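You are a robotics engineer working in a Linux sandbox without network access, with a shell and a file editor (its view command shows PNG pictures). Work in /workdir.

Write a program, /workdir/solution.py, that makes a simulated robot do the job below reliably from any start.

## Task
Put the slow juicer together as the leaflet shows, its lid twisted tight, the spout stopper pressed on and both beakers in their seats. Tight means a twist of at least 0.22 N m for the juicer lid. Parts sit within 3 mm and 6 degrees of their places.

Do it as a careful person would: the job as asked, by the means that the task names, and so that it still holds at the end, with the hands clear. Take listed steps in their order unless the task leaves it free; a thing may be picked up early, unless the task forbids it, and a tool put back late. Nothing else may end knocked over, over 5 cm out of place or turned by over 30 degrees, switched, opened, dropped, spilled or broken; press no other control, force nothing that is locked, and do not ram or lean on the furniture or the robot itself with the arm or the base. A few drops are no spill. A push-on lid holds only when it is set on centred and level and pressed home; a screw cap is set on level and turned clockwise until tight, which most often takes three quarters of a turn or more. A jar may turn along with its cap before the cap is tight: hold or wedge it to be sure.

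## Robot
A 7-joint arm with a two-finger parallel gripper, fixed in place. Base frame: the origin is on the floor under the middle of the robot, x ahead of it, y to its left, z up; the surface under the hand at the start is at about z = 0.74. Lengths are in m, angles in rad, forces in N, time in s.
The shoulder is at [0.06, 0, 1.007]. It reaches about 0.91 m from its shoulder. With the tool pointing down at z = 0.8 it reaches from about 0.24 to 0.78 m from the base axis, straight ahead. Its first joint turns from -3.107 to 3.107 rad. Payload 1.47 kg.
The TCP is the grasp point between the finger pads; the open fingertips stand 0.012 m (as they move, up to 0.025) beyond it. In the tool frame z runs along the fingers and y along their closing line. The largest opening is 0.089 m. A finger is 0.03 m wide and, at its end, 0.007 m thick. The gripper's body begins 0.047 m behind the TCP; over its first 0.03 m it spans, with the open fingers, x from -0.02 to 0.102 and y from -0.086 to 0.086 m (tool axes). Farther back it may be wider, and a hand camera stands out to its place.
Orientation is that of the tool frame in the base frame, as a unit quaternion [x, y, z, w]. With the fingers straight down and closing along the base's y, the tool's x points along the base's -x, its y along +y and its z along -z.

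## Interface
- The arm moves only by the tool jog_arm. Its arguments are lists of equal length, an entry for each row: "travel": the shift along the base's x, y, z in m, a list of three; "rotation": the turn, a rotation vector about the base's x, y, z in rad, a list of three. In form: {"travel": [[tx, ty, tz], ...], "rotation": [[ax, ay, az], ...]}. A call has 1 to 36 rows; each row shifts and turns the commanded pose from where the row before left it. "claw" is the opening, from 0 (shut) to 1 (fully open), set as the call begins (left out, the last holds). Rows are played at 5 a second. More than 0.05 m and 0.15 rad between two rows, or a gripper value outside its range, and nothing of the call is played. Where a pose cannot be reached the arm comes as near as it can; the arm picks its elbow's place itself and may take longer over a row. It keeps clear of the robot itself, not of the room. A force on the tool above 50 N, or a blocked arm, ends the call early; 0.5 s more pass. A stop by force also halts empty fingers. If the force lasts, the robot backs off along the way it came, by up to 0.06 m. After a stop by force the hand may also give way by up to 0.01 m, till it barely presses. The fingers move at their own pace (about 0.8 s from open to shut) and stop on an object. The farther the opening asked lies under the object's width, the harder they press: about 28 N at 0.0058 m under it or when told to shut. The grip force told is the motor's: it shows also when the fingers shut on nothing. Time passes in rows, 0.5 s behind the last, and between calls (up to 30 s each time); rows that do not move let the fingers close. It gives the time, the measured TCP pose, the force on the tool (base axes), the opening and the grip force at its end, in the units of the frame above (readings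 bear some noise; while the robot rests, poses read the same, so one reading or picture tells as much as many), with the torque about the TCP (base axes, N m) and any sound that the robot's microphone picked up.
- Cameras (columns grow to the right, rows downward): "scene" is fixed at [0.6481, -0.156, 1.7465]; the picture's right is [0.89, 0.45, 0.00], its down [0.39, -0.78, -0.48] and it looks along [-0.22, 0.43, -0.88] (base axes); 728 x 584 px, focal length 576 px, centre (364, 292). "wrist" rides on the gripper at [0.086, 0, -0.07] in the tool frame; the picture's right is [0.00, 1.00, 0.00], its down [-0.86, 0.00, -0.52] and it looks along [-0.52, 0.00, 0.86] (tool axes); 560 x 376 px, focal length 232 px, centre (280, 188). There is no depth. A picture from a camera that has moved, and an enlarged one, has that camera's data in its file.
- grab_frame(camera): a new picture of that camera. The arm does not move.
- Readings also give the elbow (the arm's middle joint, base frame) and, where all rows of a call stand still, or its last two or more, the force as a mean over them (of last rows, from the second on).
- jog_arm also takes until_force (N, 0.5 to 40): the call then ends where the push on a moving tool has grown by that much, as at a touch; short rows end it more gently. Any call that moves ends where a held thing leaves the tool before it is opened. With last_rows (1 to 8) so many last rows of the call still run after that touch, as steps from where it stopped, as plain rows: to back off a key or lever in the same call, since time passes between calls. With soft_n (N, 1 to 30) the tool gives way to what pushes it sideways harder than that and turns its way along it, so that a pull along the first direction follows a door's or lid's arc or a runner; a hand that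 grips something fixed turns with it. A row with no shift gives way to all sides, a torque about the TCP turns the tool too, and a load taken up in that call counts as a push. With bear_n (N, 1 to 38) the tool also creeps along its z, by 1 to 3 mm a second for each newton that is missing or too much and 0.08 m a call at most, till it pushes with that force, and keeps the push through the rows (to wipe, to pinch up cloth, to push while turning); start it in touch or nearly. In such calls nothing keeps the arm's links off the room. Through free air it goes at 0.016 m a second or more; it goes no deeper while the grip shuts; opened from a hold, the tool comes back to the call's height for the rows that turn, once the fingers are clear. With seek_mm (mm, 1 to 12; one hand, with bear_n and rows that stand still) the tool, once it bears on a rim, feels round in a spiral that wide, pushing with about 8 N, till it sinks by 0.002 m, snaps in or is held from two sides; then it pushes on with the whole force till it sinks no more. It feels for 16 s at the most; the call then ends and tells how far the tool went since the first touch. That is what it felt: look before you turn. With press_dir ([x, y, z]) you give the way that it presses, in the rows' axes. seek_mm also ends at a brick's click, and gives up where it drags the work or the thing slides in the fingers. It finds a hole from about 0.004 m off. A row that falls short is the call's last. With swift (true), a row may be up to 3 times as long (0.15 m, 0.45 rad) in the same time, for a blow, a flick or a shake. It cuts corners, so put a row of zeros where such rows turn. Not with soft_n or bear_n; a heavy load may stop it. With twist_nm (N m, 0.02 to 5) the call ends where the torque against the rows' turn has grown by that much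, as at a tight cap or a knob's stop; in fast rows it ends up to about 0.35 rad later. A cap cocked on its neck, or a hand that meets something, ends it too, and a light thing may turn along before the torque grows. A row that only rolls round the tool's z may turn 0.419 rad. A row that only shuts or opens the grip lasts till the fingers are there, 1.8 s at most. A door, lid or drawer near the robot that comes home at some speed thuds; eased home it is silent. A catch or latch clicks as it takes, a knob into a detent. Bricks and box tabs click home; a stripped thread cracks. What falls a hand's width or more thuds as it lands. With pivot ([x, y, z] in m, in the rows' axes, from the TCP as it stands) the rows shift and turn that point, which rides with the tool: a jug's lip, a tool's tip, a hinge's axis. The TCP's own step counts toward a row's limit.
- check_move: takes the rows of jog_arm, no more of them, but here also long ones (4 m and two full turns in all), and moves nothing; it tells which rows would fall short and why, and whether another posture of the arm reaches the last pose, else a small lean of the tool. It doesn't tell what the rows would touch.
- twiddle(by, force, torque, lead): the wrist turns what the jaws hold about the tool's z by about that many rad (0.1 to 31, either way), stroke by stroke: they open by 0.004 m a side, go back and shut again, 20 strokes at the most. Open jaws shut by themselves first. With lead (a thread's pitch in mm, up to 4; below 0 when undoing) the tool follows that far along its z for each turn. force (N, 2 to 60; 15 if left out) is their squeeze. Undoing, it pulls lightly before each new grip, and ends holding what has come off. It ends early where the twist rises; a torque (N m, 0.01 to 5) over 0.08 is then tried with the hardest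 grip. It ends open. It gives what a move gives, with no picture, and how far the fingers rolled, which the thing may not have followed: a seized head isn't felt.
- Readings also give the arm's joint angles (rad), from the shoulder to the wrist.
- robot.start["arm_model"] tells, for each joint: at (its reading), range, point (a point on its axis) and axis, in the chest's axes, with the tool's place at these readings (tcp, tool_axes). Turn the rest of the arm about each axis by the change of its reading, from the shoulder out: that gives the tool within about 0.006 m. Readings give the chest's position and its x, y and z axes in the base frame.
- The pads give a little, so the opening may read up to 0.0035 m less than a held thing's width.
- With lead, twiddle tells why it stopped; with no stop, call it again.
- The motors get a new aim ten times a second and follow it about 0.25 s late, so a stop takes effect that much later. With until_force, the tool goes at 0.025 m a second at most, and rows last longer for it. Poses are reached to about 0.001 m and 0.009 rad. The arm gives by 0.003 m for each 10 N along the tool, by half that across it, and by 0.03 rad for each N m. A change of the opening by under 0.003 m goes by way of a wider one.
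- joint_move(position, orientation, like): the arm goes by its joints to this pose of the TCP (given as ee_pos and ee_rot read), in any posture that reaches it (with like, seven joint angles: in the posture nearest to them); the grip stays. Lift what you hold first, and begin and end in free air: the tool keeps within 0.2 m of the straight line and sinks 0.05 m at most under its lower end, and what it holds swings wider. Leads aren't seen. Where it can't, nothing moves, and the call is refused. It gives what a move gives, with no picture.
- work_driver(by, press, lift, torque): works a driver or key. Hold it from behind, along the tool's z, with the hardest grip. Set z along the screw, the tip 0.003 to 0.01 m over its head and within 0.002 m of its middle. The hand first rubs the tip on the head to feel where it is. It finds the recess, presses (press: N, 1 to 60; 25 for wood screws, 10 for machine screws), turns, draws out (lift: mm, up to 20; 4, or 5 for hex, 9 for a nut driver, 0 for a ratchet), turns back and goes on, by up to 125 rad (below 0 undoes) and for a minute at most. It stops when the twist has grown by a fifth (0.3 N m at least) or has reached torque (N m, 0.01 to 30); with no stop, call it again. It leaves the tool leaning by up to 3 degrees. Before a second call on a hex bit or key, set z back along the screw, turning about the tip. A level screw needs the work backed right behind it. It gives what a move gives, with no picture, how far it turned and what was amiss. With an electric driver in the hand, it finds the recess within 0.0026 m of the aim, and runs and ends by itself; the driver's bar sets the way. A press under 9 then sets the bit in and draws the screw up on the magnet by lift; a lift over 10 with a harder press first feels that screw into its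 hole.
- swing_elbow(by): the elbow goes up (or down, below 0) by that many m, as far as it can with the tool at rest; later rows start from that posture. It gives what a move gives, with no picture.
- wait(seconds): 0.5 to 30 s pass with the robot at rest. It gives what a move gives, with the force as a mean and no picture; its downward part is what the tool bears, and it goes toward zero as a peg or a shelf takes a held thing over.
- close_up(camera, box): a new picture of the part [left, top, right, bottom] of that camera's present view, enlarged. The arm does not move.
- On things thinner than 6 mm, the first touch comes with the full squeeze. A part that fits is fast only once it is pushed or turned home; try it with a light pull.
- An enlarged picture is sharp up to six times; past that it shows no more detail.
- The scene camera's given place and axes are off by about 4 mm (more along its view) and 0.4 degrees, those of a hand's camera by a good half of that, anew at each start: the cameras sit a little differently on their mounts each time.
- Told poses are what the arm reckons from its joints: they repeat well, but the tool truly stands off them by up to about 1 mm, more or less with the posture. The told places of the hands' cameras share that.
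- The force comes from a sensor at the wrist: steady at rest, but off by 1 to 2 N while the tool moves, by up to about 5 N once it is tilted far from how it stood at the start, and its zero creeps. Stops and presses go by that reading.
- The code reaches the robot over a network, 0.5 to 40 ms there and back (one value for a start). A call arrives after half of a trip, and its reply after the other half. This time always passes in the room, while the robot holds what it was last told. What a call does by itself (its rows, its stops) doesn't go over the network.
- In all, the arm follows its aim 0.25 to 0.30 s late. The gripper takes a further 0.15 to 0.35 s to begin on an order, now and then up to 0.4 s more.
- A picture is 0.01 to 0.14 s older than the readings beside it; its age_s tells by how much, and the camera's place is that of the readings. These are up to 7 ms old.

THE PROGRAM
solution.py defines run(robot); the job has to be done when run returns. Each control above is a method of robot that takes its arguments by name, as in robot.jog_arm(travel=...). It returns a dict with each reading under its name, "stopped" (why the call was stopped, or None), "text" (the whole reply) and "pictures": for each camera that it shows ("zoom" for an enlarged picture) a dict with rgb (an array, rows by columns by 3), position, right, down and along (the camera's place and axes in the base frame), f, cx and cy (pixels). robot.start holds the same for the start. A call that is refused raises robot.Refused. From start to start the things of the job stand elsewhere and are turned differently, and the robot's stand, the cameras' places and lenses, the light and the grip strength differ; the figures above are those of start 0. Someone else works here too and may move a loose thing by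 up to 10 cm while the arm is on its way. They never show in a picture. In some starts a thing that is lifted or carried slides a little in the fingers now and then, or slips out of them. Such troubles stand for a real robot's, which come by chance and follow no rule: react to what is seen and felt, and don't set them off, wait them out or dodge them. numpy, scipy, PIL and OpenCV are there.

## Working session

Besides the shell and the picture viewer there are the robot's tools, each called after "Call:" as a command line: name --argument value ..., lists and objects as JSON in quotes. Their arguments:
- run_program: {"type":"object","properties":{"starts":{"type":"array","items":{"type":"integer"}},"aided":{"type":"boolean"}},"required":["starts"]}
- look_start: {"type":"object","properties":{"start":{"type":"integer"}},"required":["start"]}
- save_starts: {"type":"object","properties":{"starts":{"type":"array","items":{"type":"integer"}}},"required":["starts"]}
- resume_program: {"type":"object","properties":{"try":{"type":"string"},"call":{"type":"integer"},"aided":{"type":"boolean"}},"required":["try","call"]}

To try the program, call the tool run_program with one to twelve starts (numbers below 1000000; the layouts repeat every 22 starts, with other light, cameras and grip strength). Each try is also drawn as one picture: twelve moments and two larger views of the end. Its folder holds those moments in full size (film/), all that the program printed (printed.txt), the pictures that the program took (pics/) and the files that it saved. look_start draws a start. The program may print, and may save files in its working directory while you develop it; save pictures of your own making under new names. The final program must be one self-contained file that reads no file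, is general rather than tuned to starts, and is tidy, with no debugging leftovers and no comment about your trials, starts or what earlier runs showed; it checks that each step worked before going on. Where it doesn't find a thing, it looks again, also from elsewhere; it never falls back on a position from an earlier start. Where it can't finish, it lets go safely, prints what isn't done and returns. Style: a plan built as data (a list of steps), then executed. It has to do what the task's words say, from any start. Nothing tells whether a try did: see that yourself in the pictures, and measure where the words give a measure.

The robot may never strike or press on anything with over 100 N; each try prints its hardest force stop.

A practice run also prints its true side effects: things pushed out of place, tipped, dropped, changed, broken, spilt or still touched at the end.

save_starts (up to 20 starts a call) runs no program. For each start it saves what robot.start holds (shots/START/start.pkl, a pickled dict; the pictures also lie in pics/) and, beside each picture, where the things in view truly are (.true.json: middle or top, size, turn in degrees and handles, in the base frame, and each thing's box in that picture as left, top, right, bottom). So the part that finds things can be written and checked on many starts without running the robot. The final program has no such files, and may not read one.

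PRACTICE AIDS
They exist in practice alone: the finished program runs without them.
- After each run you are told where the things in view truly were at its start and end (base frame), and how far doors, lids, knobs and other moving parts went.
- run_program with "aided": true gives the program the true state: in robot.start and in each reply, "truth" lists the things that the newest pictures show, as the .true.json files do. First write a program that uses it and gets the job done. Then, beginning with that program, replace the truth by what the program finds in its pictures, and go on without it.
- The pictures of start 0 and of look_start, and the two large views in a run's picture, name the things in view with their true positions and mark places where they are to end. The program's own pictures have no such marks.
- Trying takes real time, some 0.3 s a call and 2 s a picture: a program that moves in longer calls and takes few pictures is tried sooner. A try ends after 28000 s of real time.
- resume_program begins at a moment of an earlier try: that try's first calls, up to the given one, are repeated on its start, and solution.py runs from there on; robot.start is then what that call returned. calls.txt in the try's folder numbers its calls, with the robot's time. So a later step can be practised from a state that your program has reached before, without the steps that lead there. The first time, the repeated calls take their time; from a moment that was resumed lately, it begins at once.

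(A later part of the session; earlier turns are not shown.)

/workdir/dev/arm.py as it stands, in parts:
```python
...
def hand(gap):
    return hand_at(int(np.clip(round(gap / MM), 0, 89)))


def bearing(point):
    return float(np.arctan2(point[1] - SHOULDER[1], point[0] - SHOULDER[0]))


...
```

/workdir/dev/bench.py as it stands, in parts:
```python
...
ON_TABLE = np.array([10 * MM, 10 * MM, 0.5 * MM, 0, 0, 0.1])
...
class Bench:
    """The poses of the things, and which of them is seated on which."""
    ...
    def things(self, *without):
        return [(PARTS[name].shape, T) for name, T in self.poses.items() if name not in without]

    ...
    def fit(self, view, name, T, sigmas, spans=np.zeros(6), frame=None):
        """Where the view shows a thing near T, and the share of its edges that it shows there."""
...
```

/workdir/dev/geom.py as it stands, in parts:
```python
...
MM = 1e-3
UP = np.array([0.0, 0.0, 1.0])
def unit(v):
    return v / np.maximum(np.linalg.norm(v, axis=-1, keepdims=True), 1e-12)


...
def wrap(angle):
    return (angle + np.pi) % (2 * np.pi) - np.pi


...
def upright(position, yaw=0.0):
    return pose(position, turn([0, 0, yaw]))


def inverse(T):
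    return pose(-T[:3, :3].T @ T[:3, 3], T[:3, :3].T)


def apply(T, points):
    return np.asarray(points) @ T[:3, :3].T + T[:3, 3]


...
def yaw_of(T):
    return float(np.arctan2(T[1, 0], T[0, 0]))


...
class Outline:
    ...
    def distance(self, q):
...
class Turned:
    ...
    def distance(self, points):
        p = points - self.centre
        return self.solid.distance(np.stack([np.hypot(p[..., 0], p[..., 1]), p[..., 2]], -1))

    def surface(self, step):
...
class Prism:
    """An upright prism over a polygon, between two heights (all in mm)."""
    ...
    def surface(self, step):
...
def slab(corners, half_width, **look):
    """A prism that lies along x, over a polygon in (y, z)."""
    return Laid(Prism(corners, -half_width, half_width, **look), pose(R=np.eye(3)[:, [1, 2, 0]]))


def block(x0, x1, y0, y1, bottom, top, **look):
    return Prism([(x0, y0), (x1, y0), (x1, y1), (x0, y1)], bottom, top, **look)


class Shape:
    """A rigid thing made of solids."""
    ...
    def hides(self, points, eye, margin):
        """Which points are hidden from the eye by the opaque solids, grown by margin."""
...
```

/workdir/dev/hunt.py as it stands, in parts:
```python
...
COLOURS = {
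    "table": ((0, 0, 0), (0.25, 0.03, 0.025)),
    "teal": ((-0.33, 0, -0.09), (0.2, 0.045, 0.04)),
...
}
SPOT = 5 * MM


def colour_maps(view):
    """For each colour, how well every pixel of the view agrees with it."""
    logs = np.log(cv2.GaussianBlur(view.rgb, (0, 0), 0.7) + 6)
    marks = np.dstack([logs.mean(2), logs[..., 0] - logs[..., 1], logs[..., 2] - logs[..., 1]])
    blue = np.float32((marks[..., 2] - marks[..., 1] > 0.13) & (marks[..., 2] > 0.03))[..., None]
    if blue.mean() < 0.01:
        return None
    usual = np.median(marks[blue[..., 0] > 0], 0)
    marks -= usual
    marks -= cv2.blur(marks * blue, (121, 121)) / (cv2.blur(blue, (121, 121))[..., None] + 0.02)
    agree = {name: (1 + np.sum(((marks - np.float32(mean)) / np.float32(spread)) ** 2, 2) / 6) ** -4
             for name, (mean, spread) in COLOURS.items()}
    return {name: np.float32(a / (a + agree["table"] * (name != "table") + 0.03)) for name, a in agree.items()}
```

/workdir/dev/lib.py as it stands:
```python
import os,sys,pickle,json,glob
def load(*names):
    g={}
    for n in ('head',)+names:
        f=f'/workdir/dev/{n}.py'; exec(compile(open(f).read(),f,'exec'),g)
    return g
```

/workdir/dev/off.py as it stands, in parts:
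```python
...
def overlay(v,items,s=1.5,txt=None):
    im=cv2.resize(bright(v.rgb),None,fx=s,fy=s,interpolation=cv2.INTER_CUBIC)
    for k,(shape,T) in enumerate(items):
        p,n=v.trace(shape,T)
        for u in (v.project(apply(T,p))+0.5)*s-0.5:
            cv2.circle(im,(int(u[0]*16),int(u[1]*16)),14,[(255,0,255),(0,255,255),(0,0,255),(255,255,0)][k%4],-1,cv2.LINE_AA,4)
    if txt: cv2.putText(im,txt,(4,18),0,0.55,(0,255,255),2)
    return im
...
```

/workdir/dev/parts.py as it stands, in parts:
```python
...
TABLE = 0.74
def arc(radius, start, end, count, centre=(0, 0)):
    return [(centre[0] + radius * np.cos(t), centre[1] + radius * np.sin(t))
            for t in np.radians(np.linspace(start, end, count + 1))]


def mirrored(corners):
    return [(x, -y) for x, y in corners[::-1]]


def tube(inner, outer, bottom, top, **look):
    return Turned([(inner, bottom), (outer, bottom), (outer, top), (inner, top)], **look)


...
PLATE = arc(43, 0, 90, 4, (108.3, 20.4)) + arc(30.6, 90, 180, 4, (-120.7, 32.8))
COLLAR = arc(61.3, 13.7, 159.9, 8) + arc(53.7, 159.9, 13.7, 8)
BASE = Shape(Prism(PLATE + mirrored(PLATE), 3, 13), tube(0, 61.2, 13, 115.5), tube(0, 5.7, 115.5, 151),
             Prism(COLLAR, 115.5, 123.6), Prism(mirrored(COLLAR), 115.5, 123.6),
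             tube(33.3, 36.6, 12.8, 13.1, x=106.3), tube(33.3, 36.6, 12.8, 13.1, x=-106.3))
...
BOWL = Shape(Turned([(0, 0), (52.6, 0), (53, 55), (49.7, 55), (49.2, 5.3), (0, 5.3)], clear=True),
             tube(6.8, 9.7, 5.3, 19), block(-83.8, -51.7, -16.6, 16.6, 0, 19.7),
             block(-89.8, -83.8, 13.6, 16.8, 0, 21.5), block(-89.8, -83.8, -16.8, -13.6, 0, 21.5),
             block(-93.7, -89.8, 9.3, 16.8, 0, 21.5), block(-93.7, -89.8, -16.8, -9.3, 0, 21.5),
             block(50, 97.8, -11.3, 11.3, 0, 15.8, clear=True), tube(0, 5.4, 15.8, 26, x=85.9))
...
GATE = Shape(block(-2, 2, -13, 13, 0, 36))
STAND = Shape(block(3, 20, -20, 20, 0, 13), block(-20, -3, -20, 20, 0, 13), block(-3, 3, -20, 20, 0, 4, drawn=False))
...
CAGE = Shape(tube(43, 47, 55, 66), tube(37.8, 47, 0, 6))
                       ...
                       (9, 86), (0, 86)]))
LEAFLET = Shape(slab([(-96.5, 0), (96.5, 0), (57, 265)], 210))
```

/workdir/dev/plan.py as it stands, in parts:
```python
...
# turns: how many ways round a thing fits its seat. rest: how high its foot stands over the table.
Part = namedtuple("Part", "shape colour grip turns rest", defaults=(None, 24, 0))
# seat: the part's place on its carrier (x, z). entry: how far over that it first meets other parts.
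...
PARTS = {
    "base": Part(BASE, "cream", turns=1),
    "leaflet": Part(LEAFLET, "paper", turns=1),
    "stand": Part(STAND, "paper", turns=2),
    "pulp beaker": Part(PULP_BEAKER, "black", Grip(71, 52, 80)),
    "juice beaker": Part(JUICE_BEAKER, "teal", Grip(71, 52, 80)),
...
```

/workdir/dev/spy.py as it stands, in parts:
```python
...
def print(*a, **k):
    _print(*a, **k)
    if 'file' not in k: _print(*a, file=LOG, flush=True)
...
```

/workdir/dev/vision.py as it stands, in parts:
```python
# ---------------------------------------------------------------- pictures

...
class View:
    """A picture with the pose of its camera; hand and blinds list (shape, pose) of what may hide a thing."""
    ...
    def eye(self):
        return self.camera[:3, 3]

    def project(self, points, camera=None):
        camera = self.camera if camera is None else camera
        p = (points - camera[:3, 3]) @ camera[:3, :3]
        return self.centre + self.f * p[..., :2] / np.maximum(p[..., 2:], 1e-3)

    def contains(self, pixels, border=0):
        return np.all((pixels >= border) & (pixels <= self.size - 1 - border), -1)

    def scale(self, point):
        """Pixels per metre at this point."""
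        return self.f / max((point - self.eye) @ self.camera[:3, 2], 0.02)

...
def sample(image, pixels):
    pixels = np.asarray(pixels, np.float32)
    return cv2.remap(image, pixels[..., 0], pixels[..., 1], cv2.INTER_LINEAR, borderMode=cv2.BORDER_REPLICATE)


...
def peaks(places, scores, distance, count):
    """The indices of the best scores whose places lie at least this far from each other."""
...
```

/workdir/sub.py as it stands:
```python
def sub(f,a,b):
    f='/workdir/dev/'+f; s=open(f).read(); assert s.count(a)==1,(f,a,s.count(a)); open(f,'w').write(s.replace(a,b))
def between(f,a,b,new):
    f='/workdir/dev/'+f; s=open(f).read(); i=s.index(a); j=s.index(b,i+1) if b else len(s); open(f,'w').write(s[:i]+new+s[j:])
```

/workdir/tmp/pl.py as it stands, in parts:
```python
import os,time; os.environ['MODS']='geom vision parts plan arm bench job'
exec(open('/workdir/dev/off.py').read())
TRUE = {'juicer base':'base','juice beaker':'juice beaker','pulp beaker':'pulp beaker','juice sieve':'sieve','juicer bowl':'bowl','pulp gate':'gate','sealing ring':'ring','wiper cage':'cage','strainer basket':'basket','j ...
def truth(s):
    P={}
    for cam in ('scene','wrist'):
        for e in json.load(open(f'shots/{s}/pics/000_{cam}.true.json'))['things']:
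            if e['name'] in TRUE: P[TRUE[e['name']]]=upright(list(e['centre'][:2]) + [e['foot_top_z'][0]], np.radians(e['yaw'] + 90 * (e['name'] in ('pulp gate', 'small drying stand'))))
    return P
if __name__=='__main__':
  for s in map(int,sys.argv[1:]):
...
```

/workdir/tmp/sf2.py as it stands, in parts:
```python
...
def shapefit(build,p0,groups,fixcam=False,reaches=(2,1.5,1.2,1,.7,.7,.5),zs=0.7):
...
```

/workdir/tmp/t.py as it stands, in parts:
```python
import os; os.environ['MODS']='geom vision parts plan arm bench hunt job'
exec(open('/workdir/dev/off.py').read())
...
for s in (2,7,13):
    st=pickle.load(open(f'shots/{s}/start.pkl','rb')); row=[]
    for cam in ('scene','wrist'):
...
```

View /workdir/tmp/a.png

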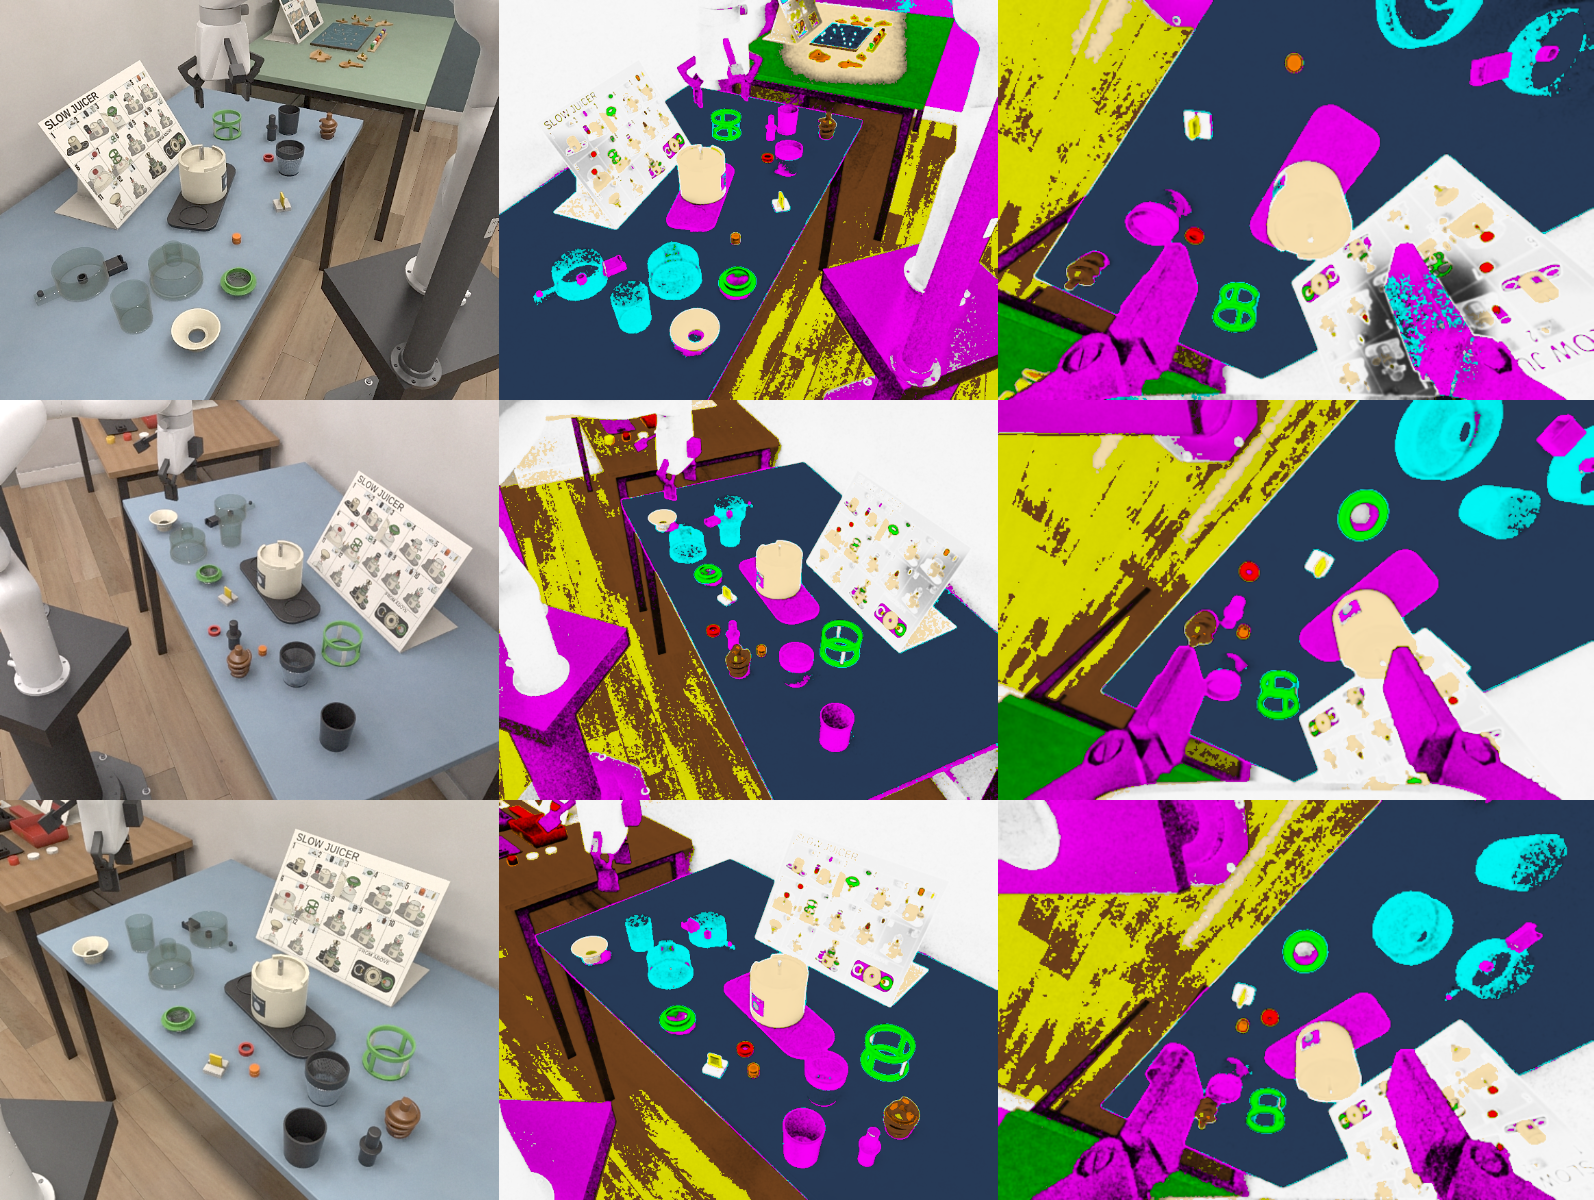

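```bash
cd /workdir; python - <<'E'
from sub import *
sub('hunt.py','SPOT = 5 * MM\n','COMPASS = np.array(arc(1, 0, 337.5, 15))\n')
sub('hunt.py','(0.25, 0.03, 0.025)','(0.17, 0.028, 0.022)')
open('dev/hunt.py','a').write('''

def likeness(view, maps, part, poses, margin):
    """How well the colours in and round the part's outline agree with the view, at each of these poses."""
    def pixels(points):
        return view.project(points @ poses[:, :3, :3].transpose(0, 2, 1) + poses[:, None, :3, 3])

    step = part.shape.radius / 4
    outline = pixels(part.shape.surface(step))
    extent = outline @ COMPASS.T
    round_it = np.take_along_axis(outline, extent.argmax(1)[..., None], 1)
    round_it = round_it + COMPASS * (2 + margin * view.scale(poses[:, :3, 3]))[:, None, None]
    inside = np.prod([np.mean(sample(maps[colour], patch) * view.contains(patch), 1) for colour, patch in
                      ((colour, pixels(solid.surface(step))) for colour, solid in zip(part.colours, part.shape.solids))], 0)
    alike = np.max([sample(maps[colour], round_it) for colour in part.colours], 0).mean(1)
    return inside ** (1 / len(part.colours)) * (1 - alike) * (0.3 + 0.7 * sample(maps["table"], round_it).mean(1))


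def candidates(view, maps, bench, name, count):
    """The places on the table where the view's colours speak most for this thing, and how fine the search was."""
    part = PARTS[name]
    step = max(3 * MM, part.shape.radius / 9)
    x, y = np.meshgrid(np.arange(-0.25, 1.0, step), np.arange(-0.3, 1.0, step))
    feet = np.c_[x.ravel(), y.ravel(), np.full(x.size, TABLE + part.rest * MM)]
    middles = feet + part.shape.middle[2] * UP
    near = cv2.dilate(maps[part.colours[0]], np.ones((5, 5)), iterations=int(step * view.scale(middles.mean(0))) + 1)
    keep = (sample(near, view.project(middles).reshape(*x.shape, 2)).ravel() > 0.4) & view.contains(view.project(middles))
    for shape, T in view.hand + bench.things(name, *(["stand", "gate"] if name in ("stand", "gate") else [])):
        local = apply(inverse(T), middles[keep])
        keep[keep] = (shape.distance(local) > 0) & ~shape.hides(local, apply(inverse(T), view.eye), 0)
    if not keep.any():
        return [], step
    yaws = np.arange(0, 2 * np.pi / part.turns, 1.5 * step / part.shape.radius) if part.turns < 24 else [0]
    poses = np.tile([upright((0, 0, 0), yaw) for yaw in yaws], (keep.sum(), 1, 1))
    poses[:, :3, 3] = np.repeat(feet[keep], len(yaws), 0)
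    scores = np.concatenate([likeness(view, maps, part, chunk, step) for chunk in np.array_split(poses, len(poses) // 2000 + 1)])
    return [(scores[i], poses[i]) for i in peaks(poses[:, :2, 3], scores, part.shape.radius / 2, count)], step
''')
sub('vision.py','return self.f / max((point - self.eye) @ self.camera[:3, 2], 0.02)','return self.f / np.maximum((point - self.eye) @ self.camera[:3, 2], 0.02)')
s=open('dev/plan.py').read()
import re
s=s.replace('"shape colour grip turns rest"','"shape colours grip turns rest"')
s=re.sub(r'Part\((\w+), "(\w+)"',r'Part(\1, ["\2"]',s)
s=s.replace('Part(BASE, ["cream"]','Part(BASE, ["cream", "black"]').replace('Part(BOWL, ["teal"]','Part(BOWL, ["teal", "black"]').replace('Part(STAND, ["paper"]','Part(STAND, ["paper", "paper"]').replace('Part(CAGE, ["green"]','Part(CAGE, ["green", "green"]')
open('dev/plan.py','w').write(s)
sub('parts.py','Shape(Prism(PLATE + mirrored(PLATE), 3, 13), tube(0, 61.2, 13, 115.5),','Shape(tube(0, 61.2, 13, 115.5), Prism(PLATE + mirrored(PLATE), 3, 13),')
sub('parts.py','tube(6.8, 9.7, 5.3, 19), block(-83.8, -51.7, -16.6, 16.6, 0, 19.7),','block(-83.8, -51.7, -16.6, 16.6, 0, 19.7), tube(6.8, 9.7, 5.3, 19),')
E
cat > tmp/hu.py <<'E'
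import os,time; os.environ['MODS']='geom vision parts plan arm bench hunt job'
exec(open('/workdir/tmp/pl.py').read().split("if __name__")[0].replace("os.environ['MODS']='geom vision parts plan arm bench job'",""))
res={n:[] for n in PARTS}; tt={n:0 for n in PARTS}
for s in range(20):
    st=pickle.load(open(f'shots/{s}/start.pkl','rb')); P=truth(s)
    for cam in ('scene','wrist'):
        v=View(st['pictures'][cam]); M=colour_maps(v)
        if cam=='wrist': v.hand=[(hand(.089),v.tool)]
        seen={TRUE.get(e['name']) for e in json.load(open(f'shots/{s}/pics/000_{cam}.true.json'))['things']}
        b=Bench(); b.poses={k:P[k] for k in ('leaflet','base') if k in P}
        for n in PARTS:
            if n not in seen: continue
            t=time.time(); c,step=candidates(v,M,Bench() if n in ('leaflet',) else b,n,4); tt[n]+=time.time()-t
            d=[np.linalg.norm((T-P[n])[:2,3]) for _,T in c]; ok=[i for i,x in enumerate(d) if x<max(.02,1.5*step)]
            i=ok[0] if ok else -1
            dy=wrap((yaw_of(c[i][1])-yaw_of(P[n]))*2)/2 if ok and PARTS[n].turns<24 else 0
            res[n].append((cam,s,i,c[i][0] if ok else 0,d[i] if ok else 0,dy,max([x[0] for k,x in enumerate(c) if k not in ok] or [0])))
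for n,r in res.items():
    for cam in ('scene','wrist'):
        q=[x for x in r if x[0]==cam]; g=[x for x in q if x[2]>=0]
        print(f'{n:13}{cam}',''.join(str(x[2]) if x[2]>=0 else '-' for x in q).ljust(21),'score',np.percentile([x[3] for x in g],[0,20,50]) if g else '','wrong',np.percentile([x[6] for x in q],[50,100]),'err',round(max([x[4] for x in g] or [0])*1e3),'yaw',round(np.degrees(max([abs(x[5]) for x in g] or [0]))),f'{tt[n]/len(r):.2f}s')
E
python tmp/hu.py
```

```text
Still running in the background as job /tmp/bash_jobs.1000/15e776d7483d (pid 2778).
```

```bash
cd /workdir; kill -- -$(cat /tmp/bash_jobs.1000/15e776d7483d/pid); sed -i 's/for s in range(20):/for s in map(int,sys.argv[1:]):/' tmp/hu.py; timeout 300 python tmp/hu.py 2
```

```text
base         scene 0                     score [0.48 0.48 0.48] wrong [0.26 0.26] err 12 yaw 3 2.17s
base         wrist 0                     score [0.41 0.41 0.41] wrong [0.2 0.2] err 25 yaw 15 2.17s
leaflet      scene -                     score  wrong [0.42 0.42] err 0 yaw 0 0.63s
leaflet      wrist -                     score  wrong [0.39 0.39] err 0 yaw 0 0.63s
stand        scene 0                     score [0.62 0.62 0.62] wrong [0.39 0.39] err 1 yaw 90 6.57s
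stand        wrist 0                     score [0.54 0.54 0.54] wrong [0.38 0.38] err 2 yaw 90 6.57s
pulp beaker  scene 1                     score [0.55 0.55 0.55] wrong [0.65 0.65] err 6 yaw 0 0.44s
pulp beaker  wrist -                     score  wrong [0.5 0.5] err 0 yaw 0 0.44s
juice beaker scene 0                     score [0.71 0.71 0.71] wrong [0.57 0.57] err 10 yaw 0 0.38s
juice beaker wrist -                     score  wrong [0.4 0.4] err 0 yaw 0 0.38s
sieve        scene 0                     score [0.61 0.61 0.61] wrong [0.37 0.37] err 2 yaw 0 0.21s
sieve        wrist -                     score  wrong [0.38 0.38] err 0 yaw 0 0.21s
bowl         scene 0                     score [0.7 0.7 0.7] wrong [0.63 0.63] err 3 yaw 0 3.16s
bowl         wrist 0                     score [0.46 0.46 0.46] wrong [0.4 0.4] err 13 yaw 10 3.16s
stopper      scene 0                     score [0.6 0.6 0.6] wrong [0. 0.] err 2 yaw 0 0.34s
stopper      wrist 0                     score [0.72 0.72 0.72] wrong [0. 0.] err 1 yaw 0 0.34s
gate         scene 0                     score [0.63 0.63 0.63] wrong [0.47 0.47] err 19 yaw 80 8.14s
gate         wrist 0                     score [0.51 0.51 0.51] wrong [0. 0.] err 9 yaw 89 8.14s
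ring         scene 0                     score [0.66 0.66 0.66] wrong [0. 0.] err 1 yaw 0 0.48s
ring         wrist 0                     score [0.78 0.78 0.78] wrong [0. 0.] err 3 yaw 0 0.48s
cage         scene 0                     score [0.82 0.82 0.82] wrong [0.36 0.36] err 2 yaw 0 0.08s
cage         wrist 0                     score [0.84 0.84 0.84] wrong [0.3 0.3] err 2 yaw 0 0.08s
basket       scene 0                     score [0.61 0.61 0.61] wrong [0.45 0.45] err 2 yaw 0 0.50s
basket       wrist 0                     score [0.52 0.52 0.52] wrong [0.39 0.39] err 2 yaw 0 0.50s
auger        scene 1                     score [0.48 0.48 0.48] wrong [0.52 0.52] err 3 yaw 0 0.23s
auger        wrist 0                     score [0.66 0.66 0.66] wrong [0.55 0.55] err 10 yaw 0 0.23s
lid          scene 0                     score [0.69 0.69 0.69] wrong [0.63 0.63] err 5 yaw 0 0.19s
lid          wrist -                     score  wrong [0.26 0.26] err 0 yaw 0 0.19s
hopper       scene 0                     score [0.77 0.77 0.77] wrong [0.42 0.42] err 5 yaw 0 0.36s
hopper       wrist -                     score  wrong [0.28 0.28] err 0 yaw 0 0.36s
pusher       scene 0                     score [0.66 0.66 0.66] wrong [0.46 0.46] err 6 yaw 0 0.34s
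pusher       wrist -                     score  wrong [0.52 0.52] err 0 yaw 0 0.34s
```

```bash
cd /workdir; cat > tmp/t.py <<'E'
exec(open('/workdir/tmp/hu.py').read().split('res={')[0])
ims=[]
for s in (2,7):
    st=pickle.load(open(f'shots/{s}/start.pkl','rb')); P=truth(s); row=[]
    for cam in ('scene','wrist'):
        v=View(st['pictures'][cam]); M=colour_maps(v)
        c,_=candidates(v,M,Bench(),'leaflet',2); print([(round(a,2),T[:2,3],round(np.degrees(yaw_of(T)))) for a,T in c],P['leaflet'][:2,3],np.degrees(yaw_of(P['leaflet'])),likeness(v,M,PARTS['leaflet'],P['leaflet'][None],.03))
        im=overlay(v,[(LEAFLET,P['leaflet']),(LEAFLET,c[0][1]),(GATE,P['gate'])],584/v.size[1]); row.append(im)
    ims.append(np.hstack(row))
cv2.imwrite('tmp/a.png',np.vstack(ims))
print([e for e in json.load(open(f'shots/2/pics/000_scene.true.json'))['things'] if 'gate' in e['name'] or 'leaf' in e['name']])
E
python tmp/t.py
```

```text
[(np.float32(0.42), array([0.61, 0.56]), 76), (np.float32(0.36), array([0.43, 0.56]), 124)] [0.68 0.57] -40.0 [0.21]
[(np.float32(0.39), array([0.67, 0.74]), -150), (np.float32(0.37), array([0.49, 0.59]), 115)] [0.68 0.57] -40.0 [0.16]Traceback (most recent call last):
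  File "/workdir/tmp/t.py", line 7, in <module>
    c,_=candidates(v,M,Bench(),'leaflet',2); print([(round(a,2),T[:2,3],round(np.degrees(yaw_of(T)))) for a,T in c],P['leaflet'][:2,3],np.degrees(yaw_of(P['leaflet'])),likeness(v,M,PARTS['leaflet'],P['leaflet'][None],.03))
                                                                                                                    ~^^^^^^^^^^^
KeyError: 'leaflet'
```

View /workdir/tmp/a.png

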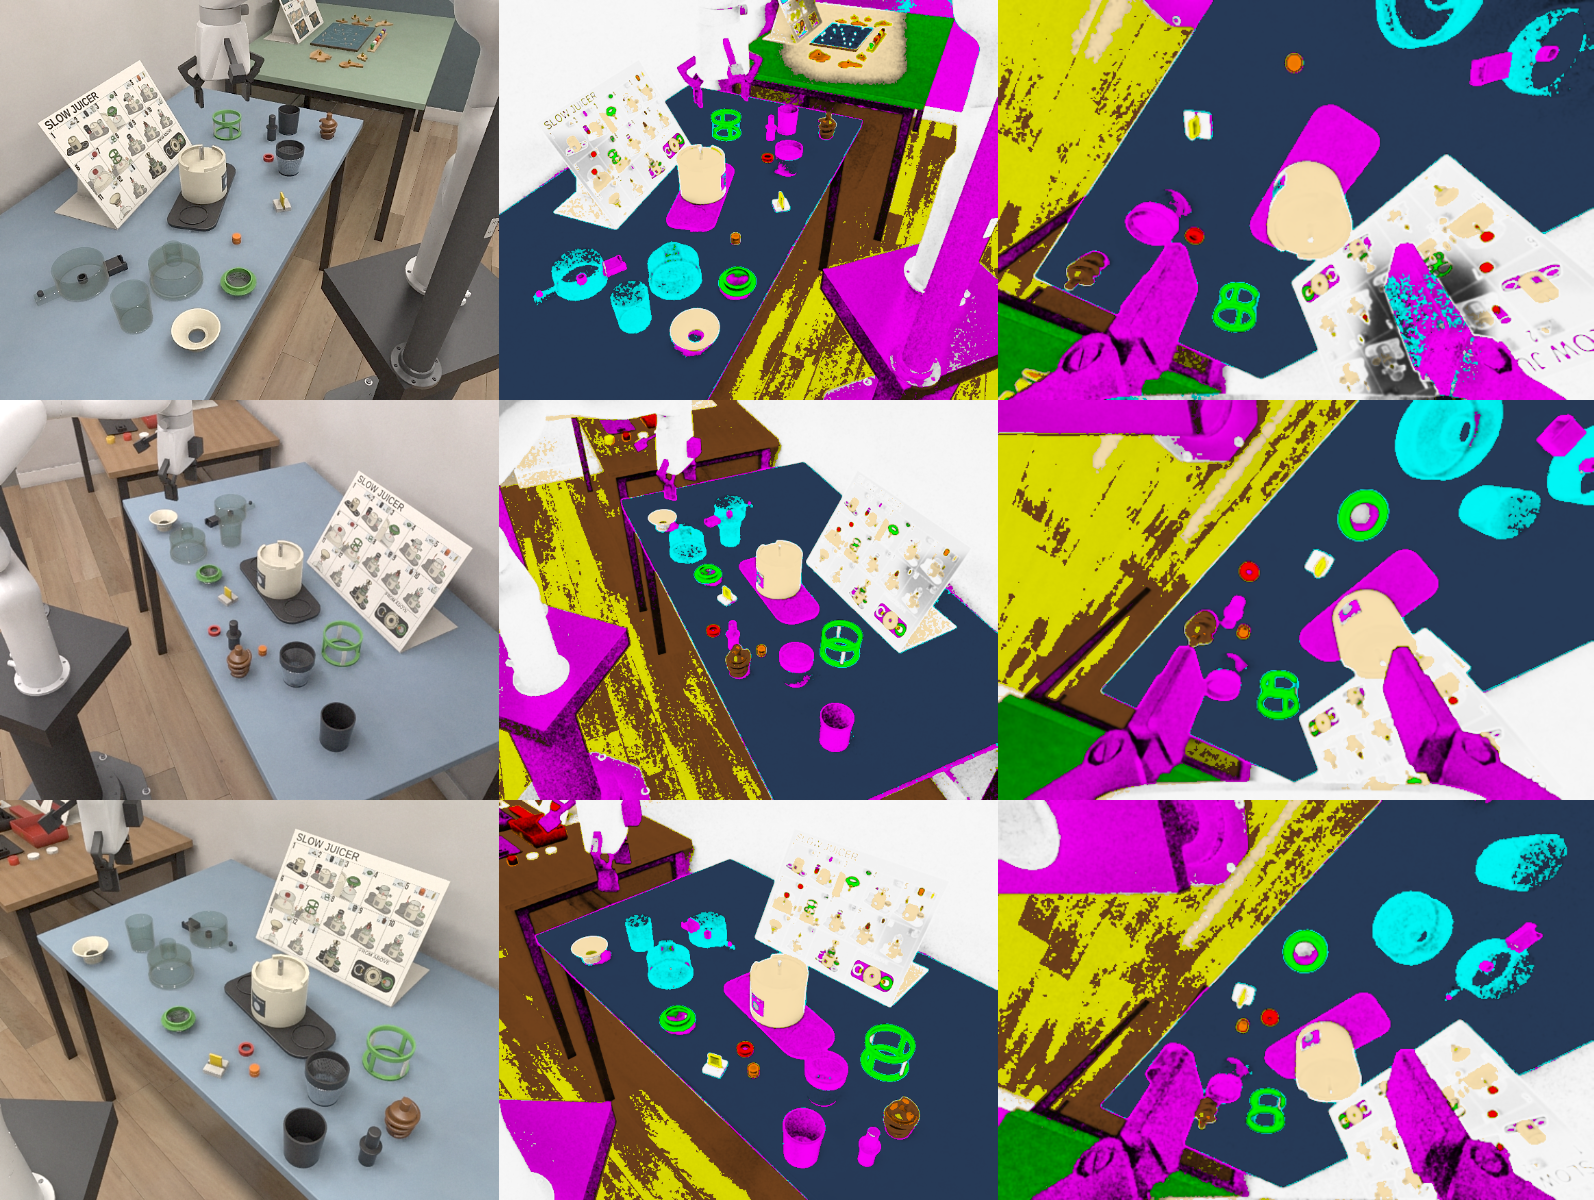

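```bash
cd /workdir; python - <<'E'
from sub import *
between('hunt.py','    return {name: np.float32(a /','def likeness','''    maps = {name: np.float32(a / (a + agree["table"] * (name != "table") + 0.03)) for name, a in agree.items()}
    paper = cv2.blur(maps["paper"], (15, 15))
    ink = (cv2.blur(marks[..., 0], (7, 7)) - marks[..., 0] > 0.05) & (maps["table"] < 0.2)
    maps["print"] = np.minimum(cv2.blur(np.float32(ink), (15, 15)) / 0.08, 1) * (paper > 0.5)
    return maps


''')
between('hunt.py','    near = cv2.dilate','    for shape, T in view.hand','''    pixels, size = view.project(middles).reshape(*x.shape, 2), int(part.shape.radius * view.scale(middles.mean(0))) + 3
    keep = (view.contains(pixels) & (sample(cv2.blur(maps[part.colours[0]], (size, size)), pixels) > 0.1)
            & (sample(cv2.blur(maps["table"], (5 * size, 5 * size)), pixels) > 0.1)).ravel()
''')
sub('hunt.py','bench.things(name, *(["stand", "gate"] if name in ("stand", "gate") else []))','bench.things(name, "stand")')
sub('parts.py','Shape(slab([(-96.5, 0), (96.5, 0), (57, 265)], 210))','Shape(slab([(-96.5, 0), (-95.5, 0), (57, 264), (56, 265)], 210),\n                slab([(95.5, 0), (96.5, 0), (57, 265), (56, 265)], 210))')
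sub('plan.py','Part(LEAFLET, ["paper"]','Part(LEAFLET, ["print"]')
E
sed -i "s/for s in (2,7):/for s in (2,13):/" tmp/t.py; python tmp/t.py
```

```text
[(np.float32(0.64), array([0.67, 0.59]), 162), (np.float32(0.57), array([0.4 , 0.56]), 143)] [0.68 0.57] -40.0 [0.44]
[(np.float32(0.52), array([0.46, 0.59]), 105), (np.float32(0.45), array([0.67, 0.71]), -150)] [0.68 0.57] -40.0 [0.11]Traceback (most recent call last):
  File "/workdir/tmp/t.py", line 7, in <module>
    c,_=candidates(v,M,Bench(),'leaflet',2); print([(round(a,2),T[:2,3],round(np.degrees(yaw_of(T)))) for a,T in c],P['leaflet'][:2,3],np.degrees(yaw_of(P['leaflet'])),likeness(v,M,PARTS['leaflet'],P['leaflet'][None],.03))
                                                                                                                    ~^^^^^^^^^^^
KeyError: 'leaflet'
```

View /workdir/tmp/a.png

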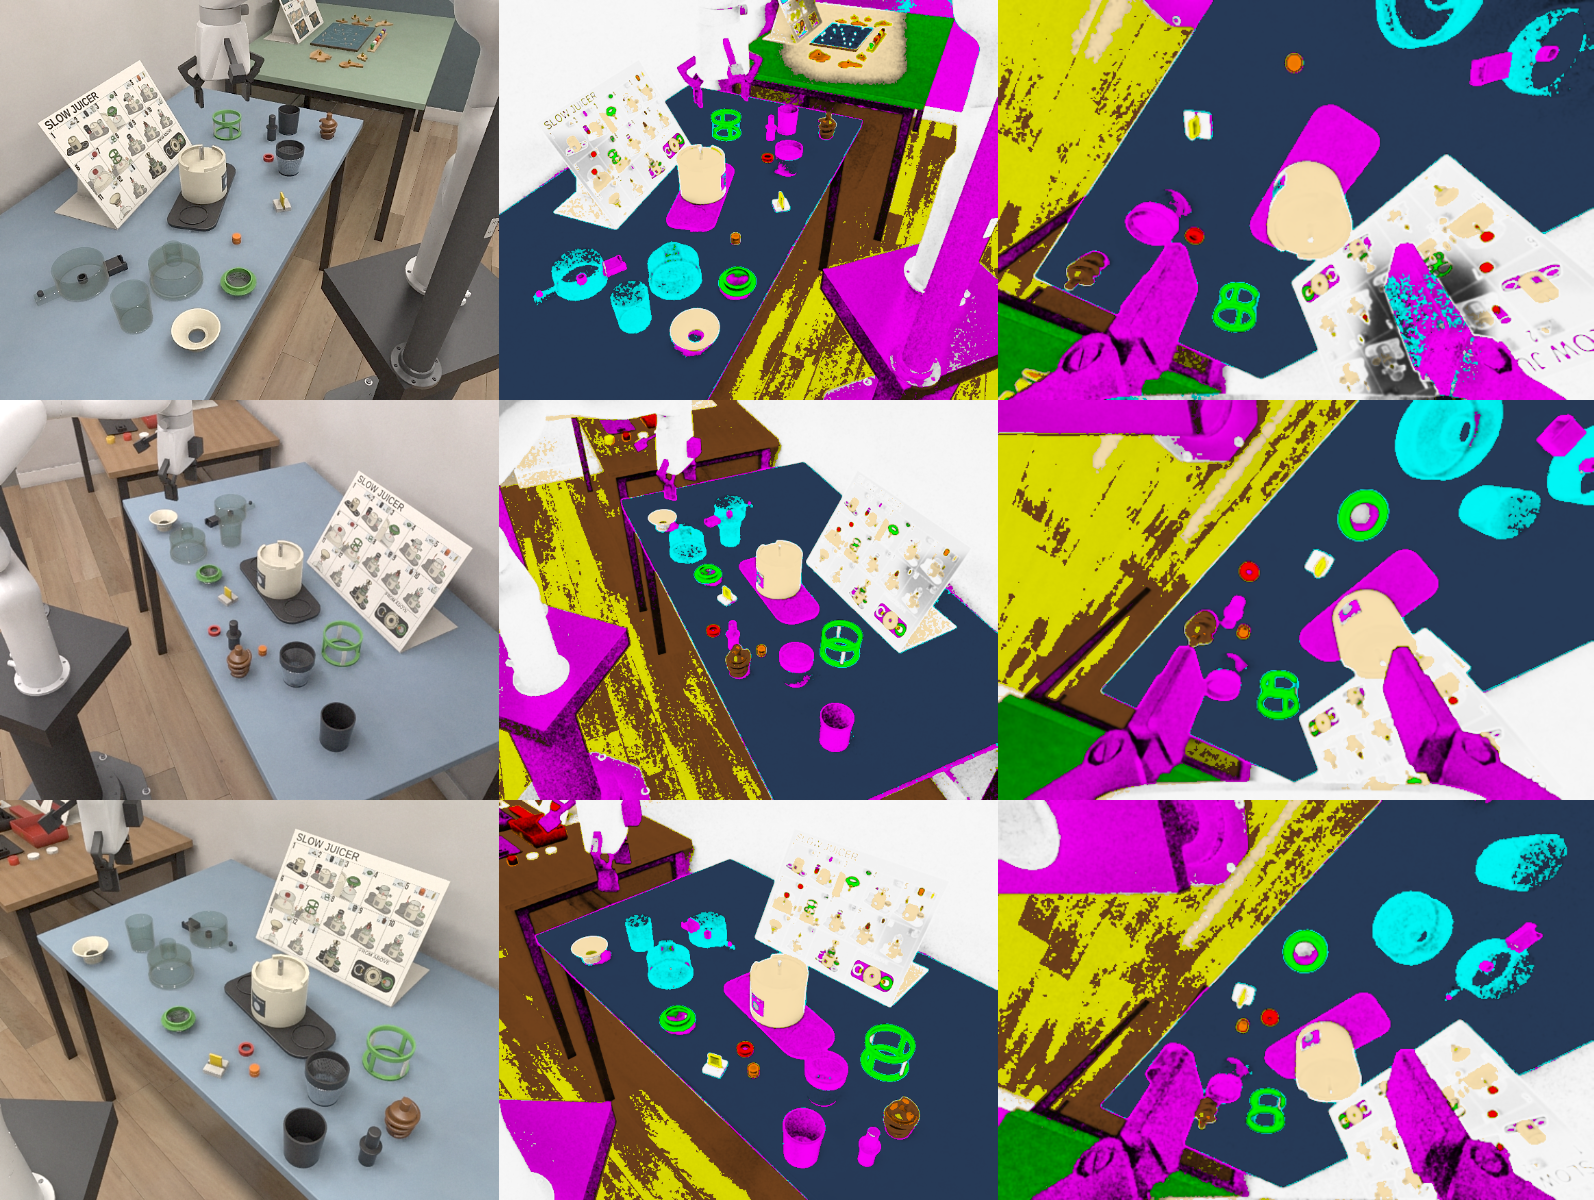

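```bash
cd /workdir; rm tmp/a.png; cat > tmp/t.py <<'E'
exec(open('/workdir/tmp/hu.py').read().split('res={')[0])
ims=[]
for s in range(12):
    st=pickle.load(open(f'shots/{s}/start.pkl','rb')); P=truth(s)
    v=View(st['pictures']['scene']); M=colour_maps(v); t=time.time(); part=PARTS['leaflet']
    poses=np.array([upright((x,y,TABLE),bearing((x,y))-np.pi/2+a) for x in np.arange(.1,1,.03) for y in np.arange(0,1,.03) for a in np.arange(-.6,.61,.12)])
    sc=likeness(v,M,part,poses,.03); T=poses[sc.argmax()]
    T2,q=Bench().fit(v,'leaflet',T,ON_TABLE*[3,3,10,1,1,1],np.array([.06,.06,0,0,0,.25]))
    print(s,round(sc.max(),2),round(q,2),T[:2,3],T2[:2,3],round(np.degrees(yaw_of(T2))),(P['leaflet'][:2,3],round(np.degrees(yaw_of(P['leaflet'])))) if 'leaflet' in P else '',round(time.time()-t,1))
    im=overlay(v,[(LEAFLET,T2),(LEAFLET,T)],.7); im[...,0]=np.maximum(im[...,0],cv2.resize(M['print']*255,im.shape[1::-1])); ims.append(cv2.resize(im,(500,400)))
cv2.imwrite('tmp/a.png',np.vstack([np.hstack(ims[i:i+4]) for i in (0,4,8)]))
E
python tmp/t.py
```

```text
0 0.57 0.72 [0.64 0.69] [0.62 0.69] -37  1.0
1 0.53 0.3 [0.55 0.69] [0.58 0.63] -2  0.6
2 0.57 0.68 [0.73 0.57] [0.7  0.57] -40 (array([0.68, 0.57]), -40) 0.6
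3 0.6 0.7 [0.73 0.6 ] [0.71 0.61] -53  0.8
4 0.62 0.73 [0.67 0.57] [0.68 0.56] -52 (array([0.67, 0.55]), -52) 0.6
5 0.53 0.25 [0.64 0.54] [0.61 0.47] -61 (array([0.67, 0.55]), -45) 1.0
6 0.59 0.73 [0.67 0.66] [0.66 0.68] -43  0.6
7 0.57 0.68 [0.76 0.6 ] [0.73 0.6 ] -40  0.7
8 0.55 0.71 [0.67 0.75] [0.65 0.72] -42  0.6
9 0.57 0.7 [0.67 0.57] [0.66 0.59] -50  0.7
10 0.53 0.31 [0.73 0.6 ] [0.7  0.56] -59  0.9
11 0.6 0.71 [0.64 0.6 ] [0.63 0.58] -43  0.8
```

View /workdir/tmp/a.png

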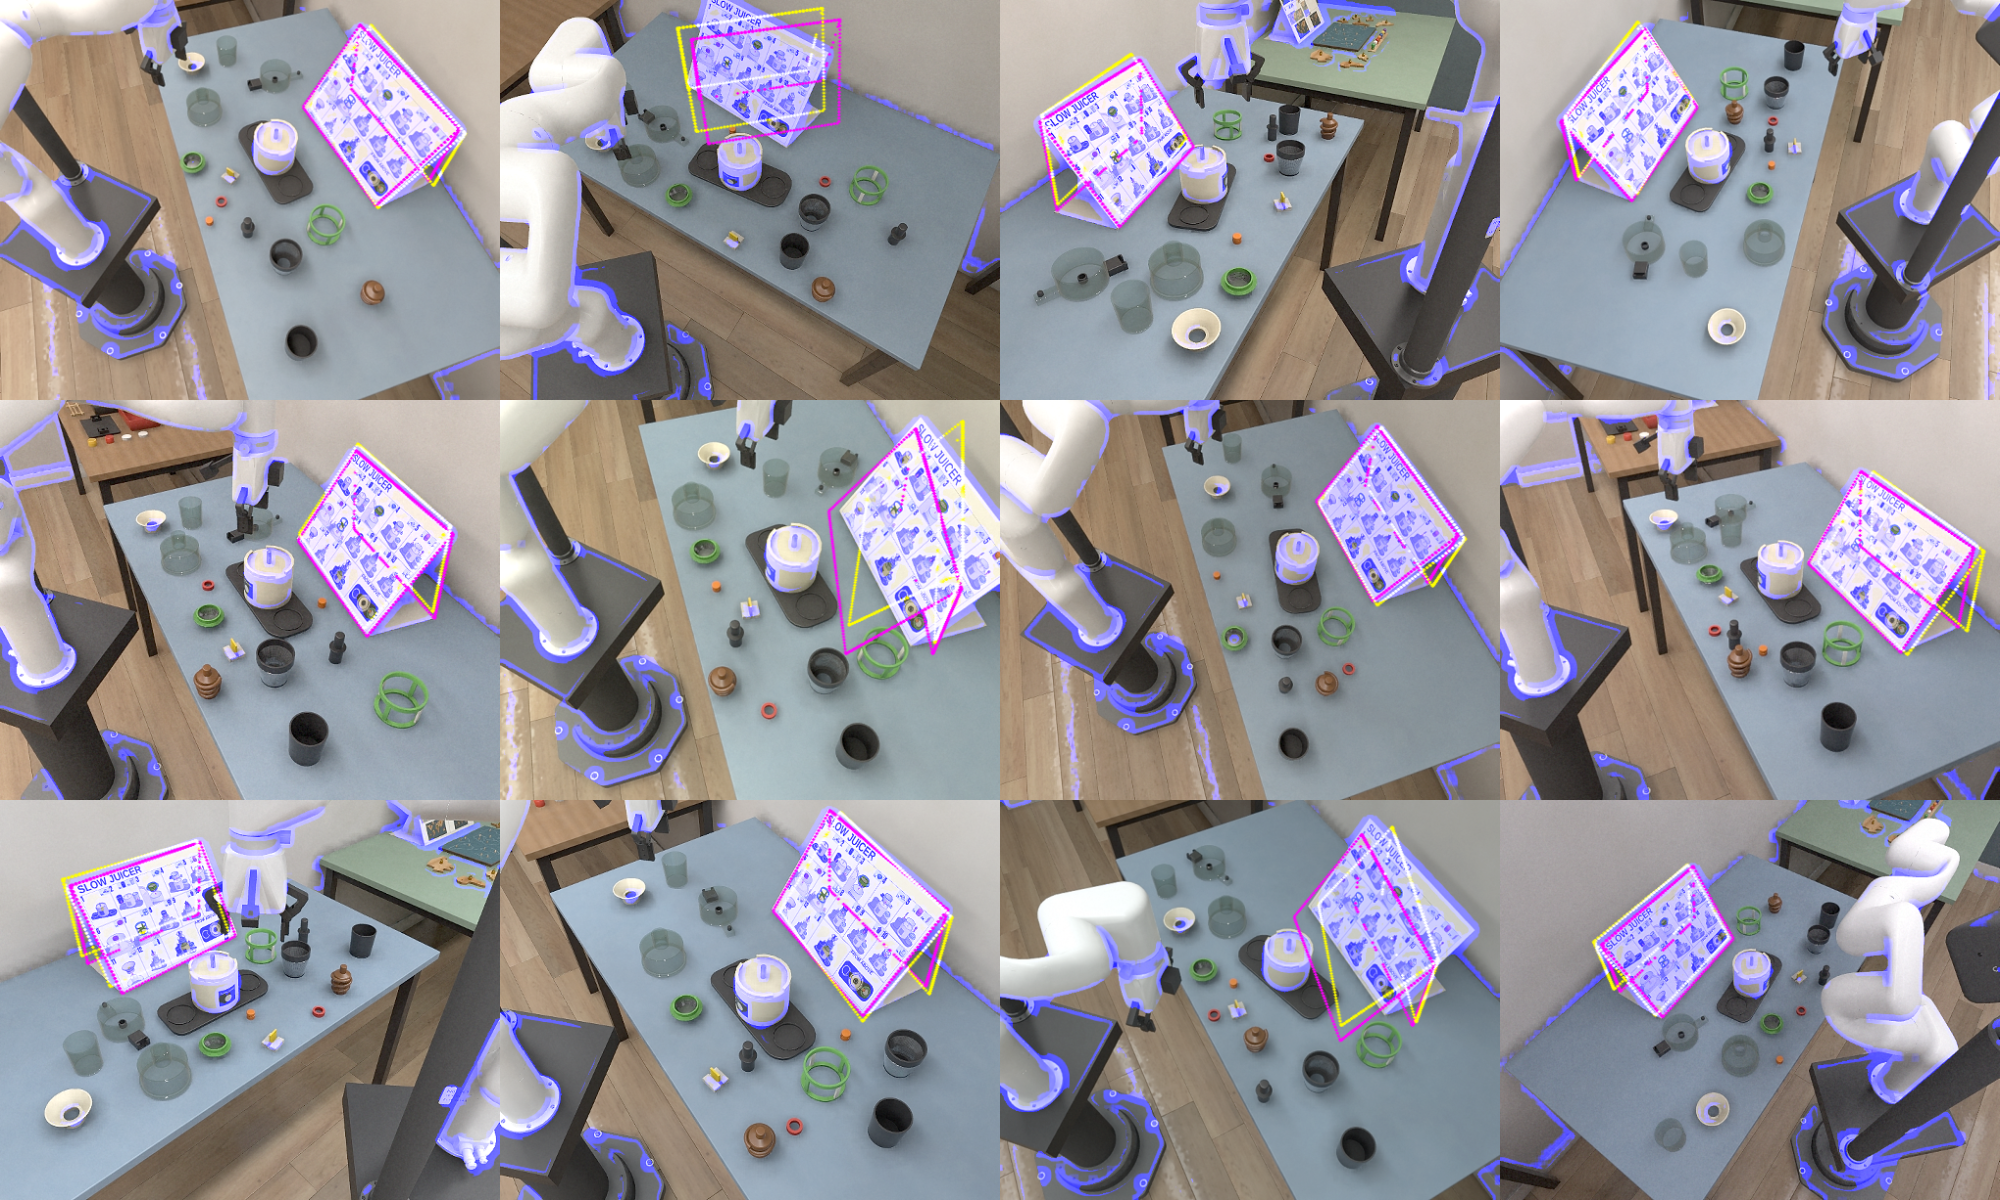

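```bash
cd /workdir; python - <<'E'
from sub import *
between('parts.py','LEAFLET = ',None,'''LEAFLET = Shape(slab([(-96.5, 0), (-95.5, 0), (57, 264), (56, 265)], 210, drawn=False),
                slab([(-96.5, 0), (96.5, 0), (57, 265)], 210))
''')
sub('hunt.py','''    return inside ** (1 / len(part.colours)) * (1 - alike) * (0.3 + 0.7 * sample(maps["table"], round_it).mean(1))''',
'''    on_table = np.minimum(0.2 + 2 * sample(maps["table"], round_it).mean(1), 1)
    return inside ** (1 / len(part.colours)) * (1 - alike) * on_table''')
sub('hunt.py','peaks(poses[:, :2, 3], scores, part.shape.radius / 2, count)','peaks(np.c_[poses[:, :2, 3], poses[:, :2, 0] * part.shape.radius * (part.turns == 1)], scores, part.shape.radius / 2, count)')
sub('hunt.py','    scores = np.concatenate([like','''    if name == "leaflet":
        poses = poses[np.sum(poses[:, :2, 1] * unit(poses[:, :2, 3]), 1) > 0.7]
    scores = np.concatenate([like''')
E
cat > tmp/t.py <<'E'
exec(open('/workdir/tmp/hu.py').read().split('res={')[0])
exec(open('/workdir/tmp/sf2.py').read().split("exec(open('/workdir/dev/off.py').read())")[1])
G=[]
for s in range(20):
    st=pickle.load(open(f'shots/{s}/start.pkl','rb')); P=truth(s)
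    v=View(st['pictures']['scene']); M=colour_maps(v); t=time.time()
    c,step=candidates(v,M,Bench(),'leaflet',3)
    f=[Bench().fit(v,'leaflet',T,ON_TABLE*[3,3,4,1,1,1],np.array([.06,.06,0,0,0,.25])) for _,T in c]; T2,q=max(f,key=lambda x:x[1])
    print(s,[round(float(x[0]),2) for x in c],[round(x[1],2) for x in f],round(np.degrees(yaw_of(T2))),((T2-P['leaflet'])[:2,3]*1e3,round(np.degrees(yaw_of(P['leaflet'])))) if 'leaflet' in P else '',round(time.time()-t,1))
    if q>.5: T2[2,3]=.74; G.append(dict(views=[v],T=T2,C=np.eye(4)))
import io,contextlib
b=lambda p:Shape(slab([(-p['f'],0),(p['f'],0),(p['ty'],p['tz'])],p['w']))
o=io.StringIO()
with contextlib.redirect_stdout(o): shapefit(b,dict(f=96.5,ty=57,tz=265,w=210),G,reaches=(12,10,8,6,5,4,3,3))
print(o.getvalue().split('\n')[0])
E
python tmp/t.py
```

```text
0 [0.87, 0.79, 0.7] [0.77, 0.25, 0.21] -37  1.2
1 [0.75, 0.69, 0.62] [0.79, 0.22, 0.28] -53  0.9
2 [0.87, 0.8, 0.73] [0.7, 0.26, 0.27] -40 (array([17.23,  0.26]), -40) 1.1
3 [0.85, 0.78, 0.7] [0.75, 0.27, 0.19] -53  1.1
4 [0.88, 0.73, 0.72] [0.53, 0.27, 0.24] -52 (array([-1.45,  2.5 ]), -52) 1.3
5 [0.71, 0.71, 0.64] [0.77, 0.29, 0.2] -45 (array([-9.03,  0.37]), -45) 1.2
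6 [0.93, 0.76, 0.68] [0.67, 0.24, 0.28] -43  1.1
7 [0.83, 0.77, 0.74] [0.79, 0.31, 0.53] -40  1.1
8 [0.94, 0.75, 0.75] [0.74, 0.31, 0.23] -42  1.0
9 [0.86, 0.71, 0.7] [0.81, 0.26, 0.2] -50  1.2
10 [0.85, 0.74, 0.68] [0.62, 0.26, 0.25] -48  1.2
11 [0.96, 0.75, 0.72] [0.76, 0.29, 0.24] -43  0.9
12 [0.92, 0.79, 0.77] [0.76, 0.29, 0.35] -48  0.9
13 [0.9, 0.76, 0.75] [0.68, 0.29, 0.18] -40  1.1
14 [0.86, 0.72, 0.71] [0.73, 0.19, 0.29] -50  1.2
15 [0.78, 0.72, 0.72] [0.79, 0.21, 0.25] -48  1.1
16 [0.91, 0.77, 0.71] [0.75, 0.31, 0.22] -45  1.1
17 [0.9, 0.86, 0.77] [0.52, 0.29, 0.3] -51  1.3
18 [0.87, 0.75, 0.71] [0.77, 0.26, 0.26] -42  1.2Traceback (most recent call last):
  File "/workdir/tmp/t.py", line 7, in <module>
    c,step=candidates(v,M,Bench(),'leaflet',3)
           ~~~~~~~~~~^^^^^^^^^^^^^^^^^^^^^^^^^
  File "/workdir/dev/hunt.py", line 64, in candidates
    keep = (view.contains(pixels) & (sample(cv2.blur(maps[part.colours[0]], (size, size)), pixels) > 0.1)
                                                     ~~~~^^^^^^^^^^^^^^^^^
TypeError: 'NoneType' object is not subscriptable
```

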